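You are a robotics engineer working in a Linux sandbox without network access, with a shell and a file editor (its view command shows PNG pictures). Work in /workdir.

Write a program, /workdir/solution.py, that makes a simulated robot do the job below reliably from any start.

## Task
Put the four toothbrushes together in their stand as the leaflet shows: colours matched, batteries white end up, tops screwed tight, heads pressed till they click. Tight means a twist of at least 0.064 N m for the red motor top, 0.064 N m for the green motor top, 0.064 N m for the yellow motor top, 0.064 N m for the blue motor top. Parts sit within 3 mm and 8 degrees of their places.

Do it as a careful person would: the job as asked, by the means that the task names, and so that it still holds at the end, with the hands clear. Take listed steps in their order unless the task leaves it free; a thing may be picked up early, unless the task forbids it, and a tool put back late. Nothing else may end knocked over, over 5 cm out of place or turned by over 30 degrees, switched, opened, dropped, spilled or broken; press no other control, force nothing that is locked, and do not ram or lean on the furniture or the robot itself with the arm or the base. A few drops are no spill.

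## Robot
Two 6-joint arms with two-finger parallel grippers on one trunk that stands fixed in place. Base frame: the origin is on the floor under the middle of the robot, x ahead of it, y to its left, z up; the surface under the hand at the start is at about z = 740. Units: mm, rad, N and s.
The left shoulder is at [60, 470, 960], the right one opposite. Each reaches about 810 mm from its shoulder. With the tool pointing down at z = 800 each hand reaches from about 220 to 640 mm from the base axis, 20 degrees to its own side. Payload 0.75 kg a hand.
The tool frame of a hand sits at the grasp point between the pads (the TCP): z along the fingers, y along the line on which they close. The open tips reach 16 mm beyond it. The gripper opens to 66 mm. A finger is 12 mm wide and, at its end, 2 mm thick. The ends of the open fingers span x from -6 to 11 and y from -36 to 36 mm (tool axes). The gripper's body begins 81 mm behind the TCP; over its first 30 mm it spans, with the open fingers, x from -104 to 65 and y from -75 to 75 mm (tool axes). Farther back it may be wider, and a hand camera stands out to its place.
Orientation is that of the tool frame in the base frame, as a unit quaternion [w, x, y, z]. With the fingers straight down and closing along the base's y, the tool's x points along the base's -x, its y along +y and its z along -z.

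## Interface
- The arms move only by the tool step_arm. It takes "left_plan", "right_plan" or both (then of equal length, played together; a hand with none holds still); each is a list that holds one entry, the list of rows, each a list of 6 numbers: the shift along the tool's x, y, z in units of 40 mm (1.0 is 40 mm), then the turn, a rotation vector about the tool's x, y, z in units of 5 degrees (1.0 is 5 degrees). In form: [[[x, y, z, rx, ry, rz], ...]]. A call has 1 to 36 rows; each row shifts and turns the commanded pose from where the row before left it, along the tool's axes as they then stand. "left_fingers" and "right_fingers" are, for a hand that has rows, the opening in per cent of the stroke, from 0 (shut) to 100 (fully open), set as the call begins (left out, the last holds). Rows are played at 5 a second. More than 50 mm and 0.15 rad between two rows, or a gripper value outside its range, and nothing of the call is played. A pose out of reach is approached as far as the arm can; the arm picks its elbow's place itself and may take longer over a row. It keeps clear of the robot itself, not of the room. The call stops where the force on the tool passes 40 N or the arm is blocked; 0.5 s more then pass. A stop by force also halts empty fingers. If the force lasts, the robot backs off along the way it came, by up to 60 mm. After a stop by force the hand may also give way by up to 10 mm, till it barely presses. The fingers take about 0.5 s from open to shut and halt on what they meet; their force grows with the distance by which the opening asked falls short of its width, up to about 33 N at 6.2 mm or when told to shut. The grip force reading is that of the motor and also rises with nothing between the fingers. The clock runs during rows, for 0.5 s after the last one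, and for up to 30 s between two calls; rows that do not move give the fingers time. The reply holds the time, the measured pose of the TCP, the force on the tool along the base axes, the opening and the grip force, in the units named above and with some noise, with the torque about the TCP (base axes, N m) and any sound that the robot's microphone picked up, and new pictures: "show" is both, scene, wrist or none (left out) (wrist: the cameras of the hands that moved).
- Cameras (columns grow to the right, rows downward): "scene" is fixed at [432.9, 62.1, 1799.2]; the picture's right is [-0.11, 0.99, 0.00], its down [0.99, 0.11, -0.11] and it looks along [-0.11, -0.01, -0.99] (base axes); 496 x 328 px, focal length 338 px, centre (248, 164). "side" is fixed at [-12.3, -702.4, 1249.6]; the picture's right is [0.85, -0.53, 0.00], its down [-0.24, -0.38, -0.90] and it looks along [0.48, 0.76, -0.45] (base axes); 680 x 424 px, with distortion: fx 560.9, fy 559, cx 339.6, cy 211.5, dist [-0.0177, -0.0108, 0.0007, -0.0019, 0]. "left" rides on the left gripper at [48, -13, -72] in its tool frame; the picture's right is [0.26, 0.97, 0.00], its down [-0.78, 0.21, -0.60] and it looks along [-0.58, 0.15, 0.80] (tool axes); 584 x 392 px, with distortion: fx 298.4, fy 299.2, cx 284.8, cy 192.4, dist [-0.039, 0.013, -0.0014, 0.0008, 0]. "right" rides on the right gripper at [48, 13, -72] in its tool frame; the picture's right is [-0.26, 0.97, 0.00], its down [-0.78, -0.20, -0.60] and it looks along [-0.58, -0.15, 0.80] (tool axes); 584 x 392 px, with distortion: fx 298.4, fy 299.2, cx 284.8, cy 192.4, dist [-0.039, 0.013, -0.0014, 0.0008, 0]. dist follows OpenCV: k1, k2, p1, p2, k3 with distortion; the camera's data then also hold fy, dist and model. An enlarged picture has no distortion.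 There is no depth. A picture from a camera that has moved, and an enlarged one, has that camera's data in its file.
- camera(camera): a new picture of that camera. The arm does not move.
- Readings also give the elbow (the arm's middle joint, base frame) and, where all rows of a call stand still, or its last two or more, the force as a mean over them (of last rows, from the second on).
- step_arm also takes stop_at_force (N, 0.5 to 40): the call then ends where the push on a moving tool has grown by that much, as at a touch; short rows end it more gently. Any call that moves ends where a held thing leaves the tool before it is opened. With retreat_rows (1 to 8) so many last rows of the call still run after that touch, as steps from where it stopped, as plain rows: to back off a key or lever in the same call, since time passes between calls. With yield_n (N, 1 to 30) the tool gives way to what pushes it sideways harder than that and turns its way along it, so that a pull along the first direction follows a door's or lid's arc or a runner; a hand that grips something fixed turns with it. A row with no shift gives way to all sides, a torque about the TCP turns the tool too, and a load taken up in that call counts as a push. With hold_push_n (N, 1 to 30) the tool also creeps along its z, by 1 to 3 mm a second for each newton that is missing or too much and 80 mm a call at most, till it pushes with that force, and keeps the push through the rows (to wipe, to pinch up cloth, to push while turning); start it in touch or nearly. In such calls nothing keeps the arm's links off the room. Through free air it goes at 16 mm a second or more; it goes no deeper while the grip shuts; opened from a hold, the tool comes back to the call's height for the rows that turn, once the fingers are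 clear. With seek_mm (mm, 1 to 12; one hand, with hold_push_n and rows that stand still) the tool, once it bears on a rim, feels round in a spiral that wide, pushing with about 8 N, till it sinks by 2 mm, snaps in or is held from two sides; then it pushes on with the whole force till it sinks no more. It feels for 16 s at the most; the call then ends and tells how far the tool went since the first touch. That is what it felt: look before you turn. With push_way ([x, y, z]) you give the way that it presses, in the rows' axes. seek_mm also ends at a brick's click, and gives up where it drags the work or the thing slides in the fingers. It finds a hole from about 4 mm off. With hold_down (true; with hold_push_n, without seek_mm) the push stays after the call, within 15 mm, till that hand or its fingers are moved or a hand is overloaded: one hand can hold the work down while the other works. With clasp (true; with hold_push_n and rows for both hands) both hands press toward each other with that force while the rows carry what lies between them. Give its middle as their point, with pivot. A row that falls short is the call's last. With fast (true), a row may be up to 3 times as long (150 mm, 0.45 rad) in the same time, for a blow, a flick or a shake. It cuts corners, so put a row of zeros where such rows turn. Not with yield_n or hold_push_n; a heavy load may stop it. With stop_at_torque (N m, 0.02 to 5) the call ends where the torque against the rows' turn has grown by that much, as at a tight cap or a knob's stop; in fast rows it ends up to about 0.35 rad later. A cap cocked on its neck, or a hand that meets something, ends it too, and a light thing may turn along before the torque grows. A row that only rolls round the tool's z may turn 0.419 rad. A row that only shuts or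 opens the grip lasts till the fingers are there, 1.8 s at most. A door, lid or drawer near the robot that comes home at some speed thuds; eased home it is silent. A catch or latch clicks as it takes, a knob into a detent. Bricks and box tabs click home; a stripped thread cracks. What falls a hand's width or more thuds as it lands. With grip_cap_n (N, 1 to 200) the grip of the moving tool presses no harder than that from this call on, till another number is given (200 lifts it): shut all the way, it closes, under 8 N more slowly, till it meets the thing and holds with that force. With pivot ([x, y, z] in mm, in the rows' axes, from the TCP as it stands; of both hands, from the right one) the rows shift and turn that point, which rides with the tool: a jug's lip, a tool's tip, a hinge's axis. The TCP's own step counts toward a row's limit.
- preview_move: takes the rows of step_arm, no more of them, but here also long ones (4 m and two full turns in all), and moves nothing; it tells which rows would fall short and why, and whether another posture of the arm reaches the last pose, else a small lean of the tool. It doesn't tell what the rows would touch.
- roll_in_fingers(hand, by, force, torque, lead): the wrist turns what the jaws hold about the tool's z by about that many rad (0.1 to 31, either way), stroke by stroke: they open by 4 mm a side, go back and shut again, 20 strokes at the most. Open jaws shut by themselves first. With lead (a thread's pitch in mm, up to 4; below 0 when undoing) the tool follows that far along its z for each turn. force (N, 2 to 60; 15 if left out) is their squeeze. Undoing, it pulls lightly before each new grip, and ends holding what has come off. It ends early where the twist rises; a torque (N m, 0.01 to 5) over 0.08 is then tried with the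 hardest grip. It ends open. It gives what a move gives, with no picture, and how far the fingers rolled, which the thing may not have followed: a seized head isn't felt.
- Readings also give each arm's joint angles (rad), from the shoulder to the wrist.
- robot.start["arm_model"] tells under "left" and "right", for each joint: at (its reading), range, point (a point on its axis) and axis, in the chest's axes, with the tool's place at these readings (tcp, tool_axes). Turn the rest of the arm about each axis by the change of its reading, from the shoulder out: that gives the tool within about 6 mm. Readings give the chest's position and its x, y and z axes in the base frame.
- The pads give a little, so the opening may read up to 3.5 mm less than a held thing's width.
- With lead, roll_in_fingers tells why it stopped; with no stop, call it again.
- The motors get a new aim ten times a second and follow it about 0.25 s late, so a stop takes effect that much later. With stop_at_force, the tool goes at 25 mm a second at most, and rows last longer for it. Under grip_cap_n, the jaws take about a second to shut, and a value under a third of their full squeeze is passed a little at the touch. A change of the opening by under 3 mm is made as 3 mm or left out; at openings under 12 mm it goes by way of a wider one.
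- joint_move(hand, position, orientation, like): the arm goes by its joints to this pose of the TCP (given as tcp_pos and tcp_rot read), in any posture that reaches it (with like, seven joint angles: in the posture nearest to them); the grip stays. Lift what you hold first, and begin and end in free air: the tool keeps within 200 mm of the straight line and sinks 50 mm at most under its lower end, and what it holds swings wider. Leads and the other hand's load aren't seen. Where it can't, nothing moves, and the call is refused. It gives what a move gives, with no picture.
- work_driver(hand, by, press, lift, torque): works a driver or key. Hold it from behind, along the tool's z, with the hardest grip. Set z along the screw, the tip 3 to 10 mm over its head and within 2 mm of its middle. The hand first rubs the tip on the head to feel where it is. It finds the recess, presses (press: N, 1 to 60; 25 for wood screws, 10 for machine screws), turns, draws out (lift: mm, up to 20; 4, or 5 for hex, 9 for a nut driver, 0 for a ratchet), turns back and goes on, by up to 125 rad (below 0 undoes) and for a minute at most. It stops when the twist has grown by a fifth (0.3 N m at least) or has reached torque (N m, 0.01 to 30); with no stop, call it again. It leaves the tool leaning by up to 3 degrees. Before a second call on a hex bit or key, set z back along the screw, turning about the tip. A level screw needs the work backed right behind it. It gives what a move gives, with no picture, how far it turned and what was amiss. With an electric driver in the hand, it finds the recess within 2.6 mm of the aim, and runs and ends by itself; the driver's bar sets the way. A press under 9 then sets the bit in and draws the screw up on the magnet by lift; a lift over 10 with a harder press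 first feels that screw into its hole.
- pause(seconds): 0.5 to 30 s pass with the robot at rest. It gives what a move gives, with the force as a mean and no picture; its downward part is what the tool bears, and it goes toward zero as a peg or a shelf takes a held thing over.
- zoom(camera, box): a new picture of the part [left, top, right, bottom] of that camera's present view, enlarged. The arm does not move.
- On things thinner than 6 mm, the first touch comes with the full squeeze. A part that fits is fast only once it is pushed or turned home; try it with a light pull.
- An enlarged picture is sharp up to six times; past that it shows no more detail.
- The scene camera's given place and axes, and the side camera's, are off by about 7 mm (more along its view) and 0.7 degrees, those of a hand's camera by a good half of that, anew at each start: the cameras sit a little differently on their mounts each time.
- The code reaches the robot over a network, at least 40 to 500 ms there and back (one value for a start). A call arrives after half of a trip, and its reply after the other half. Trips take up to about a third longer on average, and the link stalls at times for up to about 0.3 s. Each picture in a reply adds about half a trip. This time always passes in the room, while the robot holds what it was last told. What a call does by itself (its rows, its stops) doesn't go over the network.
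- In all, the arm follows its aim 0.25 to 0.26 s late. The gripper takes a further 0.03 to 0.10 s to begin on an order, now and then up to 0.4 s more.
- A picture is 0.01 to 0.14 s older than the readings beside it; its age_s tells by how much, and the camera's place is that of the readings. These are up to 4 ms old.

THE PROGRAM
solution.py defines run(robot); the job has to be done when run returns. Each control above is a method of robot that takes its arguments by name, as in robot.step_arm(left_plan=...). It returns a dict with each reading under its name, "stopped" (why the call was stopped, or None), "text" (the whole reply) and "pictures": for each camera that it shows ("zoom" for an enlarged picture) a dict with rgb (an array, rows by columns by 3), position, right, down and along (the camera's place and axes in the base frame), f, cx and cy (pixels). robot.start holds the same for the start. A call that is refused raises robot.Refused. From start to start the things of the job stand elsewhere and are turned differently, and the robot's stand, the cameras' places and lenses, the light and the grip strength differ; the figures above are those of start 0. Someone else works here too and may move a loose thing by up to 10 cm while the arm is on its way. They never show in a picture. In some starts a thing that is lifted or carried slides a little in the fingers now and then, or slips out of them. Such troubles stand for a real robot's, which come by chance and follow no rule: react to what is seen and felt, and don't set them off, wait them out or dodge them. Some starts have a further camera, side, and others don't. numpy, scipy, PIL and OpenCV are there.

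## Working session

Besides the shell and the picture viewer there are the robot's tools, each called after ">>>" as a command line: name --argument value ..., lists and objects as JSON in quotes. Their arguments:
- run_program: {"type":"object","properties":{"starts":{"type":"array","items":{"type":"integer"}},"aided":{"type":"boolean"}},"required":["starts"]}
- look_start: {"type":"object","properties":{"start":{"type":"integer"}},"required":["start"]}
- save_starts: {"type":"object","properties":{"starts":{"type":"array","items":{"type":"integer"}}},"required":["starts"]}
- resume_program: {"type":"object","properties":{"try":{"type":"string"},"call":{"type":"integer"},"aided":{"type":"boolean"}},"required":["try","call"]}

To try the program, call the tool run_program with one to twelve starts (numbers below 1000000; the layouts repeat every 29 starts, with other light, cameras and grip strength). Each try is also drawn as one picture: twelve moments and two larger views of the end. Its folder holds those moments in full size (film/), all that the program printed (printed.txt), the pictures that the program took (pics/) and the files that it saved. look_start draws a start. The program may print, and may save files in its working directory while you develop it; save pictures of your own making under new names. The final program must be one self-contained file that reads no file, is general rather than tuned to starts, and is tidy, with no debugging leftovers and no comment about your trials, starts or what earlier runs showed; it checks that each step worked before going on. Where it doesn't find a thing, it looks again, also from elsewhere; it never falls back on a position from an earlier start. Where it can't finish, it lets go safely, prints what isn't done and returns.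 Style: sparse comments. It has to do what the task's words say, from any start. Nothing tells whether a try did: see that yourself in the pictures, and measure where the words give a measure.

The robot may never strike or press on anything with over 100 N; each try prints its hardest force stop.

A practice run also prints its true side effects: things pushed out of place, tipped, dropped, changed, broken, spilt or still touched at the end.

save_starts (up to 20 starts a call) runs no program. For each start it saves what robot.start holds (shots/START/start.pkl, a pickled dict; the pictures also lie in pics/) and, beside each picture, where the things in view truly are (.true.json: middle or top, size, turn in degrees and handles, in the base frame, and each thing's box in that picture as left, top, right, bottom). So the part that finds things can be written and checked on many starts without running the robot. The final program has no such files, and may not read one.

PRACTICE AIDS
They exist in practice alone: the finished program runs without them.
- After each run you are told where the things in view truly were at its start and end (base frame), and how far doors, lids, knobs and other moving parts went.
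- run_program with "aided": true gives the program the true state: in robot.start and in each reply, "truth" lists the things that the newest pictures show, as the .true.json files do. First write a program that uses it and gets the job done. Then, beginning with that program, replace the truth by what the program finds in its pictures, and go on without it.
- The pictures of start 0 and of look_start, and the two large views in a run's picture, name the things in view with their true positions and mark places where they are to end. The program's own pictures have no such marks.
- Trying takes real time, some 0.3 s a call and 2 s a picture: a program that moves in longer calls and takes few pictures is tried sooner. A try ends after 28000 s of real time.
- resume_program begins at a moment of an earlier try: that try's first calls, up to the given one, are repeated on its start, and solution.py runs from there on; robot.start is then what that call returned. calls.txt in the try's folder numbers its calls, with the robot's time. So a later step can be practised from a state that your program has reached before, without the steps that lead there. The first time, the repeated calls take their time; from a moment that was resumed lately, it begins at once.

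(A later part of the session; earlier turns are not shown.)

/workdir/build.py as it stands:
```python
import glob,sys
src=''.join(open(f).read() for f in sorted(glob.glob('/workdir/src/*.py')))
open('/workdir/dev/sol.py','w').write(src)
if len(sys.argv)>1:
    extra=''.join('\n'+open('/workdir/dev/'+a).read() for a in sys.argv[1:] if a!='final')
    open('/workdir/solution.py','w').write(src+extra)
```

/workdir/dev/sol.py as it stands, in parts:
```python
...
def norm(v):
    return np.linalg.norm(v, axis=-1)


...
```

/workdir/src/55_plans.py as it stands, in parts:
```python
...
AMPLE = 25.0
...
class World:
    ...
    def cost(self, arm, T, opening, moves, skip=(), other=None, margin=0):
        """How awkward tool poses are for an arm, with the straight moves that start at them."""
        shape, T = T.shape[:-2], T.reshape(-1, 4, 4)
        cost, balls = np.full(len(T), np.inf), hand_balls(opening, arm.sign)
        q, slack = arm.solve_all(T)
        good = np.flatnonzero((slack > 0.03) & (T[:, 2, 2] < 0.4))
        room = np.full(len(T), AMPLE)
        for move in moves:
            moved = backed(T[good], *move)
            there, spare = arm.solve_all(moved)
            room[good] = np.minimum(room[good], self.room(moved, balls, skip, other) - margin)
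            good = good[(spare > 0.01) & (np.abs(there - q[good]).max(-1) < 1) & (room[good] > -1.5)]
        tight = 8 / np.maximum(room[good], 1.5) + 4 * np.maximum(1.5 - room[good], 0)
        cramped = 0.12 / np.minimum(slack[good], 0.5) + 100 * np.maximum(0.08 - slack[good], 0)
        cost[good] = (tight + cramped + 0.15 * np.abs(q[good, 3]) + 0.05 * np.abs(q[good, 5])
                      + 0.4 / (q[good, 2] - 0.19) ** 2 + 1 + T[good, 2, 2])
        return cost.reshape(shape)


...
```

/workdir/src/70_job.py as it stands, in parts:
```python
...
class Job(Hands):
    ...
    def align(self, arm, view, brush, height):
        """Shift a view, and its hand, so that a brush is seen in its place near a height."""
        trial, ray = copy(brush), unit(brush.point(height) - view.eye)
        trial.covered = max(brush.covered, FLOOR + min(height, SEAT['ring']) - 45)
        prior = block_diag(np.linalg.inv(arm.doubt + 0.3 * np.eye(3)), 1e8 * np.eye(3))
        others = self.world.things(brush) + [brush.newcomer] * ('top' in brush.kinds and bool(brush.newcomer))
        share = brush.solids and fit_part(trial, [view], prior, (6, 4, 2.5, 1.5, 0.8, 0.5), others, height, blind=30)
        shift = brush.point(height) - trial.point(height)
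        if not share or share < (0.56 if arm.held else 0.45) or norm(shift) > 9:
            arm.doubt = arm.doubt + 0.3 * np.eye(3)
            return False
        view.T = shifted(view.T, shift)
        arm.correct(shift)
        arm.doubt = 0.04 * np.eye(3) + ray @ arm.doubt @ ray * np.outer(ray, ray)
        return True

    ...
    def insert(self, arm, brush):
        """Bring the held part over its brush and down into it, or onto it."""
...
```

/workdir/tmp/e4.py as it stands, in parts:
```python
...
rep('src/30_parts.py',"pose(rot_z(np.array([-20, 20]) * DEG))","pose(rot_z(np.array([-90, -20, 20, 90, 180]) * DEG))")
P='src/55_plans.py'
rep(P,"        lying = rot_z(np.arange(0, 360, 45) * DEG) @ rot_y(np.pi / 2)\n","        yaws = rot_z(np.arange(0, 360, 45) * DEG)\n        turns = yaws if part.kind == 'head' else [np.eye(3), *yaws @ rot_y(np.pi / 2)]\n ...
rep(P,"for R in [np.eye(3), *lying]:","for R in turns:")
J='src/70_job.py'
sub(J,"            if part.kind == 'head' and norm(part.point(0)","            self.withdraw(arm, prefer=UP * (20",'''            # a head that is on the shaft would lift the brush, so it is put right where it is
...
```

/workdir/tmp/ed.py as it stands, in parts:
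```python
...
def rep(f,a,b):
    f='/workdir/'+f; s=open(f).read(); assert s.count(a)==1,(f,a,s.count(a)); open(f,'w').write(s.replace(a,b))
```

View /workdir/tmp/m.png

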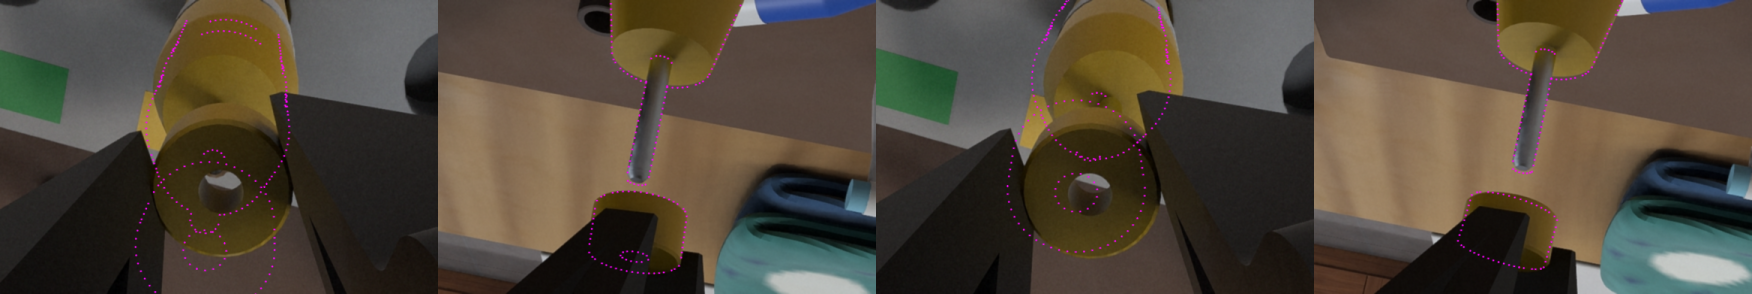

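```bash
cd /workdir && python3 - <<'EOF'
import sys; sys.path.insert(0,'/workdir/tmp')
from ed import *
rep('src/70_job.py',"or norm(shift) > 9:","or norm(shift) > 3 + np.sqrt(3 * np.trace(arm.doubt)):")
P='src/55_plans.py'
rep(P,"        room = np.full(len(T), AMPLE)\n        for move in moves:","        room, least = np.full(len(T), AMPLE), np.full(len(T), 0.5)\n        for move in moves:")
rep(P,"            good = good[(spare > 0.01) &","            least[good] = np.minimum(least[good], spare)\n            good = good[(spare > 0.01) &")
rep(P,"cramped = 0.12 / np.minimum(slack[good], 0.5) + 100","cramped = 0.08 / np.minimum(slack[good], 0.5) + 0.04 / least[good] + 100")
EOF
python3 build.py; export OMP_NUM_THREADS=1 OPENBLAS_NUM_THREADS=1; (python3 dev/replay.py 033_start122 > tmp/r1.txt;  ONLY=ring python3 dev/replay.py 034_start29 ring | head -4 >> tmp/r1.txt) & (timeout 500 python3 tmp/pl.py 3 7 12 16 18 > tmp/r2.txt 2>&1); wait; cat tmp/r1.txt tmp/r2.txt | cut -c1-330
```

```text
('battery', False) 4 seen 4 searched 0 median [0.2 0.  0.4 0. ] p80 [0.5 0.3 0.6 0.6] max [0.6 0.4 0.7 0.7]
('battery', True) 4 seen 4 searched 0 median [ 0.4  0.1  0.6 -0.4] p80 [0.7 0.4 0.8 0.7] max [0.8 0.8 0.8 0.7]
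('handle', False) 5 seen 5 searched 0
('handle', True) 5 seen 5 searched 0
('head', False) 6 seen 6 searched 6 median [-0.3 -1.1  0.5 -0.2] p80 [0.4 1.1 0.7 0.2] max [0.5 1.2 0.8 0.3]
('head', True) 5 seen 5 searched 5 median [-0.  -1.2  0.7  0.3] p80 [0.  1.2 0.9 0.5] max [0.  1.2 1.1 0.6]
('ring', False) 4 seen 4 searched 0 median [-0.1 -0.   0.2 -1.3] p80 [0.5 0.4 0.4 1.9] max [0.9 0.4 0.7 2.4]
('ring', True) 4 seen 4 searched 0 median [-0.  -0.3 -0.1  1.2] p80 [0.2 0.9 0.6 1.6] max [0.3 1.3 0.9 1.9]
('top', False) 9 seen 9 searched 0 median [ 0.3 -0.7 -0.7  0. ] p80 [1.2 1.  0.9 1.1] max [1.5 1.4 1.2 1.7]
('top', True) 4 seen 4 searched 0 median [ 1.1 -0.5 -0.6  0.4] p80 [1.2 0.5 0.6 0.6] max [1.2 0.6 0.6 0.8]
t29 201 rin F 1 [-0.   0.7 -0.5  1.1] [0.74, 0.79, 0.73] 3
t29 204 rin   1 [-2.   0.2 -1.1 -1.5] [0.84, 0.61, 0.79] 3
t29 226 rin F 1 [ 0.2 -0.   0.1  0.8] [0.74, 0.76, 0.76] 3
t29 229 rin   1 [-0.   0.2  0.1  6.4] [0.82, 0.47, 0.68] 3
Traceback (most recent call last):
  File "/workdir/tmp/pl.py", line 16, in <module>
    w=mkworld(S); t0=time.time(); out=[]
  File "/workdir/tmp/pl.py", line 11, in mkworld
    T,P,lf,cl=pickle.load(open(f'/workdir/tmp/found{S}.pkl','rb')); w=World(Stand(T)); w.leaflet,w.cloths=lf,cl; w.parts=[Part(*x) for x in P]
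                          ~~~~^^^^^^^^^^^^^^^^^^^^^^^^^^^^^^^^^^^
FileNotFoundError: [Errno 2] No such file or directory: '/workdir/tmp/found3.pkl'
```

```bash
cd /workdir && python3 build.py log.py && cp dev/sol.py tmp/sol035.py && tail -3 solution.py && df -h /workdir | tail -1 && du -sh runs | tail -1
```

```text
    try: _run(robot)
    except Exception as e: say(_tb.format_exc()); _bi.print('CRASH',repr(e)[:100])
    finally: say('END wall',_time.time()-_t0,'cpu',_time.process_time())
/dev/vda        252G  9.5G   72G  12% /
7.9G	runs
```

>>> run_program --starts '[128,129,130,131,132,133,134,135,136,137,138,139]' --aided true

```text
start 128: the program ran to its end; ended at 2397 s after 929 calls; force stops 1, the hardest at 45 N; side effects: none; picture: runs/035_start128/film.png
truly, at the start (base frame, mm): red brush handle middle [506.0, 317.0, 790.0], turned 121.0 degrees; purple battery middle [354.0, -40.0, 775.0], turned 160.0 degrees; red name ring middle [338.0, -8.0, 754.0], turned 165.0 degrees; green brush handle middle [455.0, 180.0, 790.0], turned -36.0 degrees; purple battery middle [405.0, 347.0, 765.0], turned -150.0 degrees; green name ring middle [427.0, 239.0, 754.0], turned -164.0 degrees; yellow brush handle middle [468.0, -295.0, 790.0], turned 127.0 degrees; purple battery middle [324.0, -283.0, 775.0], turned -27.0 degrees; yellow name ring middle [416.0, -305.0, 754.0], turned 133.0 degrees; blue brush handle middle [523.0, -303.0, 790.0], turned 96.0 degrees; purple battery middle [329.0, -131.0, 775.0], turned 151.0 degrees; blue name ring middle [291.0, -24.0, 748.0], turned 90.0 degrees; red motor top middle [582.0, 266.0, 753.0], turned -5.0 degrees; white brush head middle [513.0, 183.0, 784.0], turned -90.0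 degrees; green motor top middle [609.0, 294.0, 753.0], turned 166.0 degrees; white brush head middle [513.0, 243.0, 784.0], turned -90.0 degrees
truly, at the end (base frame, mm): red brush handle middle [435.0, 101.0, 798.0], turned -114.0 degrees; purple battery middle [430.0, 35.0, 822.0], turned 162.0 degrees; red name ring middle [338.0, -8.0, 754.0], turned 165.0 degrees; green brush handle middle [432.0, 37.0, 799.0], turned -101.0 degrees; green name ring middle [427.0, 218.0, 754.0], turned -139.0 degrees; yellow brush handle middle [433.0, -22.0, 798.0], turned -56.0 degrees; yellow name ring middle [416.0, -305.0, 754.0], turned 133.0 degrees; blue brush handle middle [434.0, -85.0, 798.0], turned 21.0 degrees; purple battery middle [433.0, -23.0, 821.0], turned -75.0 degrees; blue name ring middle [291.0, -24.0, 748.0], turned 90.0 degrees; red motor top middle [435.0, 101.0, 868.0], turned 151.0 degrees; white brush head middle [514.0, 183.0, 784.0], turned -90.0 degrees; green motor top middle [426.0, 31.0, 875.0], turned 175.0 degrees; white brush head middle [514.0, 243.0, 784.0], turned -90.0 degrees; yellow motor top middle [564.0, -241.0, 753.0], turned 130.0 degrees; white brush head middle [514.0, -167.0, 784.0], turned -90.0 degrees
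[93] stopped in row 2 (left hand): the force on the tool passed i
[172] the straight way is out of reach.
[212] the fingers did not close on the part.
[215] the red handle is not where it was.
[654] the green top is not in its place.
[676] the green top is not where it was.
[740] no top for the green brush is to be found.
[803] no top for the green brush is to be found.
[866] no top for the green brush is to be found.
[929] Giving up: no top for the green brush is to be found.
[929] Stopped: a step failed every time.
[929] Not done on the blue brush: ring, head.
[929] Not done on the yellow brush: top, ring, head.
[929] Not done on the green brush: top, ring, head.
[929] Not done on the red brush: ring, head.

start 129: the program ran to its end; ended at 1976 s after 847 calls; force stops 0; side effects: none; picture: runs/035_start129/film.png
truly, at the start (base frame, mm): red brush handle middle [529.0, 361.0, 790.0], turned -64.0 degrees; purple battery middle [399.0, 337.0, 775.0], turned 176.0 degrees; red name ring middle [292.0, 203.0, 744.0], turned 20.0 degrees; green brush handle middle [455.0, 318.0, 790.0], turned 22.0 degrees; purple battery middle [356.0, 261.0, 775.0], turned 57.0 degrees; green name ring middle [294.0, -10.0, 748.0], turned -90.0 degrees; yellow brush handle middle [473.0, -182.0, 790.0], turned 50.0 degrees; purple battery middle [297.0, 115.0, 765.0], turned 74.0 degrees; yellow name ring middle [332.0, -64.0, 754.0], turned 85.0 degrees; blue brush handle middle [560.0, -249.0, 780.0], turned 145.0 degrees; purple battery middle [309.0, -222.0, 775.0], turned -166.0 degrees; blue name ring middle [423.0, -226.0, 754.0], turned 90.0 degrees; red motor top middle [592.0, 378.0, 753.0], turned 118.0 degrees; white brush head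 middle [513.0, 233.0, 784.0], turned -90.0 degrees; green motor top middle [600.0, 307.0, 753.0], turned 33.0 degrees; white brush head middle [513.0, 293.0, 784.0], turned -90.0 degrees
truly, at the end (base frame, mm): red brush handle middle [434.0, 150.0, 798.0], turned 146.0 degrees; purple battery middle [434.0, 150.0, 821.0], turned 22.0 degrees; red name ring middle [433.0, 150.0, 889.0], turned -17.0 degrees; green brush handle middle [435.0, 88.0, 798.0], turned -146.0 degrees; purple battery middle [435.0, 88.0, 821.0], turned 131.0 degrees; green name ring middle [435.0, 89.0, 889.0], turned -21.0 degrees; yellow brush handle middle [434.0, 27.0, 798.0], turned -3.0 degrees; purple battery middle [434.0, 27.0, 821.0], turned 84.0 degrees; yellow name ring middle [434.0, 26.0, 889.0], turned 97.0 degrees; blue brush handle middle [435.0, -35.0, 798.0], turned 36.0 degrees; purple battery middle [435.0, -34.0, 821.0], turned -147.0 degrees; blue name ring middle [435.0, -35.0, 889.0], turned -31.0 degrees; red motor top middle [434.0, 150.0, 868.0], turned 57.0 degrees; white brush head middle [434.0, 88.0, 927.0], turned -90.0 degrees; green motor top middle [435.0, 88.0, 868.0], turned 107.0 degrees; white brush head middle [432.0, 150.0, 928.0], turned -89.0 degrees
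[845] All four toothbrushes are put together.

start 130: the program ran to its end; ended at 1895 s after 802 calls; force stops 0; side effects: none; picture: runs/035_start130/film.png
truly, at the start (base frame, mm): red brush handle middle [607.0, 308.0, 780.0], turned 175.0 degrees; purple battery middle [355.0, 249.0, 775.0], turned 44.0 degrees; red name ring middle [294.0, 340.0, 744.0], turned 99.0 degrees; green brush handle middle [455.0, 303.0, 790.0], turned -90.0 degrees; purple battery middle [276.0, 29.0, 747.0], turned 88.0 degrees; green name ring middle [310.0, -102.0, 754.0], turned -107.0 degrees; yellow brush handle middle [455.0, -227.0, 790.0], turned -90.0 degrees; purple battery middle [383.0, -330.0, 765.0], turned -67.0 degrees; yellow name ring middle [379.0, -257.0, 754.0], turned -9.0 degrees; blue brush handle middle [455.0, -287.0, 790.0], turned -90.0 degrees; purple battery middle [275.0, -3.0, 747.0], turned -90.0 degrees; blue name ring middle [354.0, -116.0, 754.0], turned 51.0 degrees; red motor top middle [587.0, 291.0, 753.0], turned -164.0 degrees; white brush head middle [513.0, 183.0, 784.0], turned -90.0 degrees; green motor top middle [459.0, 226.0, 763.0], turned -84.0 degrees; white brush head middle [513.0, 243.0, 784.0], turned -90.0 degrees
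truly, at the end (base frame, mm): red brush handle middle [435.0, 102.0, 798.0], turned 22.0 degrees; purple battery middle [434.0, 102.0, 821.0], turned -90.0 degrees; red name ring middle [434.0, 101.0, 889.0], turned -50.0 degrees; green brush handle middle [434.0, 40.0, 798.0], turned 86.0 degrees; purple battery middle [434.0, 39.0, 821.0], turned 135.0 degrees; green name ring middle [435.0, 39.0, 889.0], turned -89.0 degrees; yellow brush handle middle [435.0, -22.0, 798.0], turned 175.0 degrees; purple battery middle [435.0, -84.0, 821.0], turned 60.0 degrees; yellow name ring middle [435.0, -22.0, 889.0], turned -82.0 degrees; blue brush handle middle [435.0, -84.0, 798.0], turned -89.0 degrees; purple battery middle [435.0, -22.0, 821.0], turned -69.0 degrees; blue name ring middle [435.0, -84.0, 889.0], turned 137.0 degrees; red motor top middle [435.0, 102.0, 868.0], turned 171.0 degrees; white brush head middle [433.0, 40.0, 927.0], turned -90.0 degrees; green motor top middle [434.0, 40.0, 868.0], turned -5.0 degrees; white brush head middle [433.0, 102.0, 928.0], turned -89.0 degrees
[800] All four toothbrushes are put together.

start 131: the program ran to its end; ended at 1639 s after 519 calls; force stops 0; side effects: none; picture: runs/035_start131/film.png
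truly, at the start (base frame, mm): red brush handle middle [644.0, 264.0, 780.0], turned -111.0 degrees; purple battery middle [320.0, 208.0, 747.0], turned 89.0 degrees; red name ring middle [447.0, 327.0, 754.0], turned -5.0 degrees; green brush handle middle [502.0, 288.0, 790.0], turned 35.0 degrees; purple battery middle [358.0, 68.0, 775.0], turned -45.0 degrees; green name ring middle [361.0, 5.0, 754.0], turned 76.0 degrees; yellow brush handle middle [616.0, -251.0, 780.0], turned -76.0 degrees; purple battery middle [414.0, -297.0, 775.0], turned 133.0 degrees; yellow name ring middle [410.0, -180.0, 754.0], turned 171.0 degrees; blue brush handle middle [505.0, -287.0, 790.0], turned -90.0 degrees; purple battery middle [343.0, -246.0, 765.0], turned -60.0 degrees; blue name ring middle [373.0, -324.0, 749.0], turned -108.0 degrees; red motor top middle [564.0, 280.0, 763.0], turned 1.0 degrees; white brush head middle [563.0, 183.0, 784.0], turned -90.0 degrees; green motor top middle [506.0, 233.0, 763.0], turned 8.0 degrees; white brush head middle [563.0, 243.0, 784.0], turned -90.0 degrees
truly, at the end (base frame, mm): red brush handle middle [483.0, 101.0, 798.0], turned -123.0 degrees; purple battery middle [483.0, 101.0, 821.0], turned -81.0 degrees; red name ring middle [447.0, 327.0, 754.0], turned -5.0 degrees; green brush handle middle [483.0, 39.0, 798.0], turned -19.0 degrees; purple battery middle [483.0, 38.0, 821.0], turned 24.0 degrees; green name ring middle [361.0, 5.0, 754.0], turned 76.0 degrees; yellow brush handle middle [483.0, -23.0, 798.0], turned 34.0 degrees; purple battery middle [483.0, -84.0, 821.0], turned -55.0 degrees; yellow name ring middle [410.0, -180.0, 754.0], turned 171.0 degrees; blue brush handle middle [483.0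, -85.0, 798.0], turned -69.0 degrees; purple battery middle [482.0, -23.0, 821.0], turned 97.0 degrees; blue name ring middle [374.0, -324.0, 749.0], turned -110.0 degrees; red motor top middle [564.0, 283.0, 763.0], turned 88.0 degrees; white brush head middle [564.0, 183.0, 784.0], turned -90.0 degrees; green motor top middle [506.0, 231.0, 763.0], turned -79.0 degrees; white brush head middle [564.0, 243.0, 784.0], turned -90.0 degrees
[244] the battery is not in its place.
[246] the battery is not where it was.
[330] no battery for the yellow brush is to be found.
[393] no battery for the yellow brush is to be found.
[456] no battery for the yellow brush is to be found.
[519] Giving up: no battery for the yellow brush is to be found.
[519] Stopped: a step failed every time.
[519] Not done on the blue brush: top, ring, head.
[519] Not done on the yellow brush: battery, top, ring, head.
[519] Not done on the green brush: top, ring, head.
[519] Not done on the red brush: top, ring, head.

start 132: the program ran to its end; ended at 1048 s after 510 calls; force stops 1, the hardest at 40 N; side effects: pj top was pushed out of place; pj top is still touched; picture: runs/035_start132/film.png
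truly, at the start (base frame, mm): red brush handle middle [638.0, 249.0, 780.0], turned -129.0 degrees; purple battery middle [382.0, 266.0, 775.0], turned 53.0 degrees; red name ring middle [375.0, 323.0, 754.0], turned -61.0 degrees; green brush handle middle [509.0, 388.0, 753.0], turned -177.0 degrees; purple battery middle [378.0, 54.0, 775.0], turned -104.0 degrees; green name ring middle [417.0, 244.0, 754.0], turned -1.0 degrees; yellow brush handle middle [513.0, -306.0, 790.0], turned 3.0 degrees; purple battery middle [469.0, -260.0, 775.0], turned 128.0 degrees; yellow name ring middle [399.0, -183.0, 754.0], turned 8.0 degrees; blue brush handle middle [572.0, -297.0, 790.0], turned -115.0 degrees; purple battery middle [343.0, -230.0, 765.0], turned -147.0 degrees; blue name ring middle [342.0, 70.0, 744.0], turned 26.0 degrees; red motor top middle [558.0, 346.0, 759.0], turned 159.0 degrees; white brush head middle [563.0, 183.0, 784.0], turned -90.0 degrees; green motor top middle [662.0, 332.0, 753.0], turned 58.0 degrees; white brush head middle [563.0, 243.0, 784.0], turned -90.0 degrees
truly, at the end (base frame, mm): red brush handle middle [485.0, 102.0, 799.0], turned -4.0 degrees; purple battery middle [487.0, 100.0, 822.0], turned -32.0 degrees; red name ring middle [375.0, 323.0, 754.0], turned -61.0 degrees; green brush handle middle [484.0, 40.0, 799.0], turned 173.0 degrees; purple battery middle [482.0, 37.0, 822.0], turned -38.0 degrees; green name ring middle [417.0, 244.0, 754.0], turned 0.0 degrees; yellow brush handle middle [488.0, -20.0, 798.0], turned -17.0 degrees; purple battery middle [492.0, -82.0, 821.0], turned 96.0 degrees; yellow name ring middle [399.0, -183.0, 754.0], turned 8.0 degrees; blue brush handle middle [491.0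, -81.0, 798.0], turned 126.0 degrees; purple battery middle [488.0, -20.0, 821.0], turned -3.0 degrees; blue name ring middle [342.0, 70.0, 744.0], turned 26.0 degrees; red motor top middle [491.0, 96.0, 873.0], turned -97.0 degrees; white brush head middle [566.0, 181.0, 784.0], turned 28.0 degrees; green motor top middle [662.0, 332.0, 753.0], turned 58.0 degrees; white brush head middle [564.0, 242.0, 784.0], turned -39.0 degrees
[426] the red top is not in its place.
[507] stopped in row 2 (left hand): the force on the tool passed i
CRASH RuntimeError('dev limit')

start 133: the program ran to its end; ended at 2360 s after 933 calls; force stops 0; side effects: none; picture: runs/035_start133/film.png
truly, at the start (base frame, mm): red brush handle middle [515.0, 349.0, 780.0], turned -93.0 degrees; purple battery middle [324.0, 55.0, 747.0], turned -88.0 degrees; red name ring middle [378.0, 346.0, 744.0], turned -96.0 degrees; green brush handle middle [636.0, 274.0, 780.0], turned -61.0 degrees; purple battery middle [342.0, 163.0, 765.0], turned 162.0 degrees; green name ring middle [447.0, 303.0, 754.0], turned -21.0 degrees; yellow brush handle middle [517.0, -221.0, 790.0], turned -157.0 degrees; purple battery middle [380.0, 1.0, 775.0], turned -111.0 degrees; yellow name ring middle [430.0, -283.0, 754.0], turned 79.0 degrees; blue brush handle middle [510.0, -300.0, 790.0], turned -145.0 degrees; purple battery middle [393.0, -280.0, 775.0], turned -91.0 degrees; blue name ring middle [369.0, -54.0, 754.0], turned -117.0 degrees; red motor top middle [627.0, 352.0, 753.0], turned -144.0 degrees; white brush head middle [563.0, 183.0, 784.0], turned -90.0 degrees; green motor top middle [505.0, 183.0, 790.0], turned -90.0 degrees; white brush head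 middle [563.0, 243.0, 784.0], turned -90.0 degrees
truly, at the end (base frame, mm): red brush handle middle [484.0, 104.0, 798.0], turned 23.0 degrees; purple battery middle [486.0, 41.0, 821.0], turned -58.0 degrees; red name ring middle [485.0, 103.0, 889.0], turned -50.0 degrees; green brush handle middle [485.0, 41.0, 798.0], turned 130.0 degrees; purple battery middle [484.0, 104.0, 821.0], turned -175.0 degrees; green name ring middle [485.0, 42.0, 889.0], turned 37.0 degrees; yellow brush handle middle [485.0, -21.0, 798.0], turned 148.0 degrees; purple battery middle [485.0, -21.0, 821.0], turned 96.0 degrees; yellow name ring middle [485.0, -21.0, 889.0], turned -116.0 degrees; blue brush handle middle [485.0, -83.0, 798.0], turned 95.0 degrees; purple battery middle [485.0, -82.0, 821.0], turned -13.0 degrees; blue name ring middle [484.0, -82.0, 889.0], turned -130.0 degrees; red motor top middle [484.0, 104.0, 868.0], turned -86.0 degrees; white brush head middle [484.0, 41.0, 927.0], turned -90.0 degrees; green motor top middle [485.0, 41.0, 868.0], turned 135.0 degrees; white brush head middle [483.0, 104.0, 927.0], turned -90.0 degrees
[931] All four toothbrushes are put together.

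start 134: the program ran to its end; ended at 2212 s after 977 calls; force stops 0; side effects: none; picture: runs/035_start134/film.png
truly, at the start (base frame, mm): red brush handle middle [505.0, 243.0, 790.0], turned -90.0 degrees; purple battery middle [320.0, 129.0, 747.0], turned -90.0 degrees; red name ring middle [338.0, 227.0, 744.0], turned 10.0 degrees; green brush handle middle [505.0, 303.0, 790.0], turned -90.0 degrees; purple battery middle [372.0, 159.0, 775.0], turned -172.0 degrees; green name ring middle [371.0, 287.0, 754.0], turned -112.0 degrees; yellow brush handle middle [634.0, -332.0, 753.0], turned -98.0 degrees; purple battery middle [364.0, -10.0, 775.0], turned 45.0 degrees; yellow name ring middle [357.0, -295.0, 754.0], turned 87.0 degrees; blue brush handle middle [658.0, -243.0, 780.0], turned -154.0 degrees; purple battery middle [391.0, -315.0, 775.0], turned 178.0 degrees; blue name ring middle [374.0, 41.0, 754.0], turned -3.0 degrees; red motor top middle [565.0, 303.0, 790.0], turned -90.0 degrees; white brush head middle [563.0, 183.0, 784.0], turned -90.0 degrees; green motor top middle [505.0, 183.0, 790.0], turned -90.0 degrees; white brush head middle [563.0, 243.0, 784.0], turned -90.0 degrees
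truly, at the end (base frame, mm): red brush handle middle [485.0, 103.0, 798.0], turned 37.0 degrees; purple battery middle [485.0, 41.0, 821.0], turned -32.0 degrees; red name ring middle [485.0, 104.0, 889.0], turned -35.0 degrees; green brush handle middle [485.0, 41.0, 798.0], turned 118.0 degrees; purple battery middle [485.0, 103.0, 821.0], turned -170.0 degrees; green name ring middle [486.0, 40.0, 889.0], turned 97.0 degrees; yellow brush handle middle [485.0, -22.0, 798.0], turned 147.0 degrees; purple battery middle [485.0, -23.0, 821.0], turned -145.0 degrees; yellow name ring middle [486.0, -22.0, 889.0], turned -119.0 degrees; blue brush handle middle [484.0, -84.0, 798.0], turned 90.0 degrees; purple battery middle [485.0, -84.0, 821.0], turned -147.0 degrees; blue name ring middle [485.0, -84.0, 889.0], turned -38.0 degrees; red motor top middle [485.0, 103.0, 868.0], turned 172.0 degrees; white brush head middle [484.0, 41.0, 927.0], turned -89.0 degrees; green motor top middle [485.0, 41.0, 868.0], turned 172.0 degrees; white brush head middle [484.0, 103.0, 928.0], turned -90.0 degrees
[975] All four toothbrushes are put together.

start 135: the program ran to its end; ended at 1956 s after 861 calls; force stops 0; side effects: none; picture: runs/035_start135/film.png
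truly, at the start (base frame, mm): red brush handle middle [566.0, 318.0, 780.0], turned -97.0 degrees; purple battery middle [270.0, 129.0, 747.0], turned -90.0 degrees; red name ring middle [357.0, 357.0, 754.0], turned -154.0 degrees; green brush handle middle [458.0, 250.0, 790.0], turned 65.0 degrees; purple battery middle [307.0, -19.0, 775.0], turned -70.0 degrees; green name ring middle [336.0, 396.0, 744.0], turned 171.0 degrees; yellow brush handle middle [472.0, -167.0, 790.0], turned 56.0 degrees; purple battery middle [331.0, 22.0, 775.0], turned -175.0 degrees; yellow name ring middle [325.0, -212.0, 754.0], turned 42.0 degrees; blue brush handle middle [455.0, -237.0, 790.0], turned -90.0 degrees; purple battery middle [276.0, -112.0, 747.0], turned 92.0 degrees; blue name ring middle [387.0, -218.0, 754.0], turned 103.0 degrees; red motor top middle [515.0, 353.0, 790.0], turned -90.0 degrees; white brush head middle [513.0, 233.0, 784.0], turned -90.0 degrees; green motor top middle [593.0, 366.0, 753.0], turned 117.0 degrees; white brush head middle [513.0, 293.0, 784.0], turned -90.0 degrees
truly, at the end (base frame, mm): red brush handle middle [436.0, 152.0, 798.0], turned 109.0 degrees; purple battery middle [435.0, 151.0, 821.0], turned -94.0 degrees; red name ring middle [436.0, 151.0, 889.0], turned 69.0 degrees; green brush handle middle [436.0, 90.0, 798.0], turned -90.0 degrees; purple battery middle [435.0, 28.0, 821.0], turned -162.0 degrees; green name ring middle [436.0, 91.0, 889.0], turned -141.0 degrees; yellow brush handle middle [434.0, 28.0, 798.0], turned 24.0 degrees; purple battery middle [436.0, 90.0, 821.0], turned 104.0 degrees; yellow name ring middle [434.0, 28.0, 889.0], turned -79.0 degrees; blue brush handle middle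 [434.0, -35.0, 798.0], turned 159.0 degrees; purple battery middle [434.0, -35.0, 821.0], turned -104.0 degrees; blue name ring middle [434.0, -35.0, 889.0], turned -10.0 degrees; red motor top middle [436.0, 152.0, 868.0], turned 177.0 degrees; white brush head middle [434.0, 90.0, 927.0], turned -90.0 degrees; green motor top middle [436.0, 90.0, 868.0], turned 50.0 degrees; white brush head middle [434.0, 152.0, 929.0], turned -90.0 degrees
[510] the green top is not seen.
[859] All four toothbrushes are put together.

start 136: the program ran to its end; ended at 2221 s after 1006 calls; force stops 0; side effects: none; picture: runs/035_start136/film.png
truly, at the start (base frame, mm): red brush handle middle [505.0, 243.0, 790.0], turned -90.0 degrees; purple battery middle [393.0, -84.0, 775.0], turned 143.0 degrees; red name ring middle [423.0, 241.0, 754.0], turned -157.0 degrees; green brush handle middle [505.0, 303.0, 790.0], turned -90.0 degrees; purple battery middle [366.0, 91.0, 775.0], turned 47.0 degrees; green name ring middle [348.0, 140.0, 749.0], turned 63.0 degrees; yellow brush handle middle [505.0, -227.0, 790.0], turned -90.0 degrees; purple battery middle [347.0, 2.0, 765.0], turned 128.0 degrees; yellow name ring middle [380.0, -307.0, 754.0], turned -107.0 degrees; blue brush handle middle [645.0, -306.0, 780.0], turned 22.0 degrees; purple battery middle [328.0, -176.0, 747.0], turned -88.0 degrees; blue name ring middle [374.0, 51.0, 754.0], turned 130.0 degrees; red motor top middle [653.0, 310.0, 753.0], turned 44.0 degrees; white brush head middle [563.0, 183.0, 784.0], turned -90.0 degrees; green motor top middle [609.0, 250.0, 758.0], turned -24.0 degrees; white brush head middle [563.0, 243.0, 784.0], turned -90.0 degrees
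truly, at the end (base frame, mm): red brush handle middle [487.0, 101.0, 798.0], turned 56.0 degrees; purple battery middle [487.0, -22.0, 821.0], turned 90.0 degrees; red name ring middle [487.0, 101.0, 889.0], turned -22.0 degrees; green brush handle middle [486.0, 39.0, 798.0], turned -149.0 degrees; purple battery middle [488.0, 101.0, 821.0], turned -100.0 degrees; green name ring middle [487.0, 39.0, 889.0], turned 170.0 degrees; yellow brush handle middle [487.0, -22.0, 798.0], turned 151.0 degrees; purple battery middle [486.0, 39.0, 821.0], turned 122.0 degrees; yellow name ring middle [486.0, -22.0, 889.0], turned 52.0 degrees; blue brush handle middle [485.0, -84.0, 798.0], turned -69.0 degrees; purple battery middle [485.0, -84.0, 821.0], turned 29.0 degrees; blue name ring middle [485.0, -84.0, 889.0], turned 115.0 degrees; red motor top middle [487.0, 101.0, 868.0], turned -20.0 degrees; white brush head middle [485.0, 39.0, 927.0], turned -89.0 degrees; green motor top middle [486.0, 39.0, 868.0], turned 81.0 degrees; white brush head middle [486.0, 101.0, 928.0], turned -90.0 degrees
[1004] All four toothbrushes are put together.

start 137: the program ran to its end; ended at 2078 s after 992 calls; force stops 0; side effects: none; picture: runs/035_start137/film.png
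truly, at the start (base frame, mm): red brush handle middle [516.0, 232.0, 790.0], turned -74.0 degrees; purple battery middle [379.0, 76.0, 775.0], turned 126.0 degrees; red name ring middle [401.0, 161.0, 754.0], turned 72.0 degrees; green brush handle middle [652.0, 339.0, 780.0], turned 124.0 degrees; purple battery middle [344.0, 108.0, 765.0], turned 50.0 degrees; green name ring middle [340.0, 287.0, 744.0], turned 105.0 degrees; yellow brush handle middle [509.0, -241.0, 790.0], turned -176.0 degrees; purple battery middle [321.0, -154.0, 747.0], turned 87.0 degrees; yellow name ring middle [341.0, -58.0, 748.0], turned -100.0 degrees; blue brush handle middle [637.0, -236.0, 780.0], turned -97.0 degrees; purple battery middle [431.0, -202.0, 775.0], turned 160.0 degrees; blue name ring middle [404.0, -298.0, 754.0], turned 100.0 degrees; red motor top middle [632.0, 281.0, 753.0], turned -41.0 degrees; white brush head middle [563.0, 183.0, 784.0], turned -90.0 degrees; green motor top middle [505.0, 183.0, 790.0], turned -90.0 degrees; white brush head middle [563.0, 243.0, 784.0], turned -90.0 degrees
truly, at the end (base frame, mm): red brush handle middle [485.0, 103.0, 798.0], turned 147.0 degrees; red name ring middle [484.0, 103.0, 889.0], turned 4.0 degrees; green brush handle middle [485.0, 40.0, 798.0], turned -20.0 degrees; green name ring middle [484.0, 40.0, 889.0], turned 38.0 degrees; yellow brush handle middle [485.0, -22.0, 798.0], turned -154.0 degrees; yellow name ring middle [486.0, -21.0, 889.0], turned -2.0 degrees; blue brush handle middle [484.0, -84.0, 798.0], turned 156.0 degrees; blue name ring middle [483.0, -84.0, 889.0], turned -29.0 degrees; red motor top middle [485.0, 103.0, 868.0], turned 61.0 degrees; white brush head middle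 [483.0, 40.0, 927.0], turned -91.0 degrees; green motor top middle [485.0, 40.0, 868.0], turned -157.0 degrees; white brush head middle [483.0, 103.0, 927.0], turned -90.0 degrees; yellow motor top middle [485.0, -22.0, 868.0], turned 103.0 degrees; white brush head middle [484.0, -22.0, 927.0], turned -90.0 degrees; blue motor top middle [484.0, -84.0, 868.0], turned 156.0 degrees; white brush head middle [482.0, -84.0, 928.0], turned -90.0 degrees
[793] the green ring is not in its place.
[990] All four toothbrushes are put together.

start 138: the program ran to its end; ended at 1963 s after 949 calls; force stops 0; side effects: none; picture: runs/035_start138/film.png
truly, at the start (base frame, mm): red brush handle middle [662.0, 319.0, 780.0], turned -107.0 degrees; purple battery middle [322.0, 283.0, 747.0], turned -90.0 degrees; red name ring middle [367.0, 83.0, 754.0], turned -16.0 degrees; green brush handle middle [615.0, 350.0, 780.0], turned 79.0 degrees; purple battery middle [346.0, 170.0, 765.0], turned -138.0 degrees; green name ring middle [341.0, 230.0, 744.0], turned -118.0 degrees; yellow brush handle middle [505.0, -227.0, 790.0], turned -90.0 degrees; purple battery middle [342.0, -66.0, 765.0], turned 99.0 degrees; yellow name ring middle [399.0, -107.0, 754.0], turned -103.0 degrees; blue brush handle middle [610.0, -280.0, 780.0], turned -165.0 degrees; purple battery middle [457.0, -300.0, 775.0], turned -32.0 degrees; blue name ring middle [370.0, -247.0, 754.0], turned 166.0 degrees; red motor top middle [625.0, 299.0, 753.0], turned 43.0 degrees; white brush head middle [563.0, 183.0, 784.0], turned -90.0 degrees; green motor top middle [499.0, 278.0, 763.0], turned -103.0 degrees; white brush head middle [563.0, 243.0, 784.0],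 turned -90.0 degrees
truly, at the end (base frame, mm): red brush handle middle [486.0, 101.0, 798.0], turned 143.0 degrees; purple battery middle [486.0, 101.0, 821.0], turned -20.0 degrees; red name ring middle [486.0, 101.0, 889.0], turned 50.0 degrees; green brush handle middle [486.0, 39.0, 798.0], turned -18.0 degrees; purple battery middle [486.0, 40.0, 821.0], turned -95.0 degrees; green name ring middle [485.0, 40.0, 889.0], turned -177.0 degrees; yellow brush handle middle [485.0, -22.0, 798.0], turned 166.0 degrees; purple battery middle [486.0, -21.0, 821.0], turned -79.0 degrees; yellow name ring middle [486.0, -21.0, 889.0], turned -13.0 degrees; blue brush handle middle [486.0, -84.0, 798.0], turned 89.0 degrees; purple battery middle [486.0, -83.0, 821.0], turned 13.0 degrees; blue name ring middle [486.0, -83.0, 889.0], turned 24.0 degrees; red motor top middle [486.0, 101.0, 868.0], turned 40.0 degrees; white brush head middle [484.0, 39.0, 927.0], turned -90.0 degrees; green motor top middle [486.0, 39.0, 868.0], turned 61.0 degrees; white brush head middle [484.0, 101.0, 928.0], turned -89.0 degrees
[947] All four toothbrushes are put together.

start 139: the program ran to its end; ended at 2090 s after 868 calls; force stops 0; side effects: none; picture: runs/035_start139/film.png
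truly, at the start (base frame, mm): red brush handle middle [505.0, 243.0, 790.0], turned -90.0 degrees; purple battery middle [437.0, 346.0, 765.0], turned -146.0 degrees; red name ring middle [360.0, -13.0, 754.0], turned -78.0 degrees; green brush handle middle [621.0, 332.0, 780.0], turned -93.0 degrees; purple battery middle [366.0, 326.0, 775.0], turned 114.0 degrees; green name ring middle [412.0, 281.0, 754.0], turned 3.0 degrees; yellow brush handle middle [505.0, -227.0, 790.0], turned -90.0 degrees; purple battery middle [495.0, -285.0, 775.0], turned -27.0 degrees; yellow name ring middle [334.0, -312.0, 744.0], turned -44.0 degrees; blue brush handle middle [628.0, -266.0, 780.0], turned 105.0 degrees; purple battery middle [372.0, 93.0, 775.0], turned -57.0 degrees; blue name ring middle [460.0, -282.0, 754.0], turned -16.0 degrees; red motor top middle [545.0, 348.0, 753.0], turned 87.0 degrees; white brush head middle [563.0, 183.0, 784.0], turned -90.0 degrees; green motor top middle [505.0, 183.0, 790.0], turned -90.0 degrees; white brush head middle [563.0, 243.0, 784.0], turned -90.0 degrees
truly, at the end (base frame, mm): red brush handle middle [486.0, 103.0, 798.0], turned 128.0 degrees; purple battery middle [486.0, 103.0, 821.0], turned -66.0 degrees; red name ring middle [486.0, 103.0, 889.0], turned -62.0 degrees; green brush handle middle [486.0, 42.0, 798.0], turned 34.0 degrees; purple battery middle [486.0, 42.0, 821.0], turned 174.0 degrees; green name ring middle [486.0, 42.0, 889.0], turned 113.0 degrees; yellow brush handle middle [485.0, -22.0, 798.0], turned 176.0 degrees; purple battery middle [484.0, -83.0, 821.0], turned -87.0 degrees; yellow name ring middle [334.0, -312.0, 744.0], turned -44.0 degrees; blue brush handle middle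 [485.0, -83.0, 798.0], turned -26.0 degrees; purple battery middle [485.0, -22.0, 821.0], turned 129.0 degrees; blue name ring middle [485.0, -83.0, 889.0], turned -138.0 degrees; red motor top middle [486.0, 103.0, 868.0], turned 8.0 degrees; white brush head middle [564.0, 183.0, 784.0], turned -90.0 degrees; green motor top middle [486.0, 42.0, 868.0], turned 96.0 degrees; white brush head middle [564.0, 243.0, 784.0], turned -90.0 degrees
[862] there is no way to take the yellow ring.
[863] there is no way to take the yellow ring.
[864] there is no way to take the yellow ring.
[865] there is no way to take the yellow ring.
[866] there is no way to take the yellow ring.
[867] Giving up: there is no way to take the yellow ring.
[868] Stopped: a step failed every time.
[868] Not done on the blue brush: head.
[868] Not done on the yellow brush: ring, head.
[868] Not done on the green brush: head.
[868] Not done on the red brush: head.
CRASH RuntimeError('dev limit')
```

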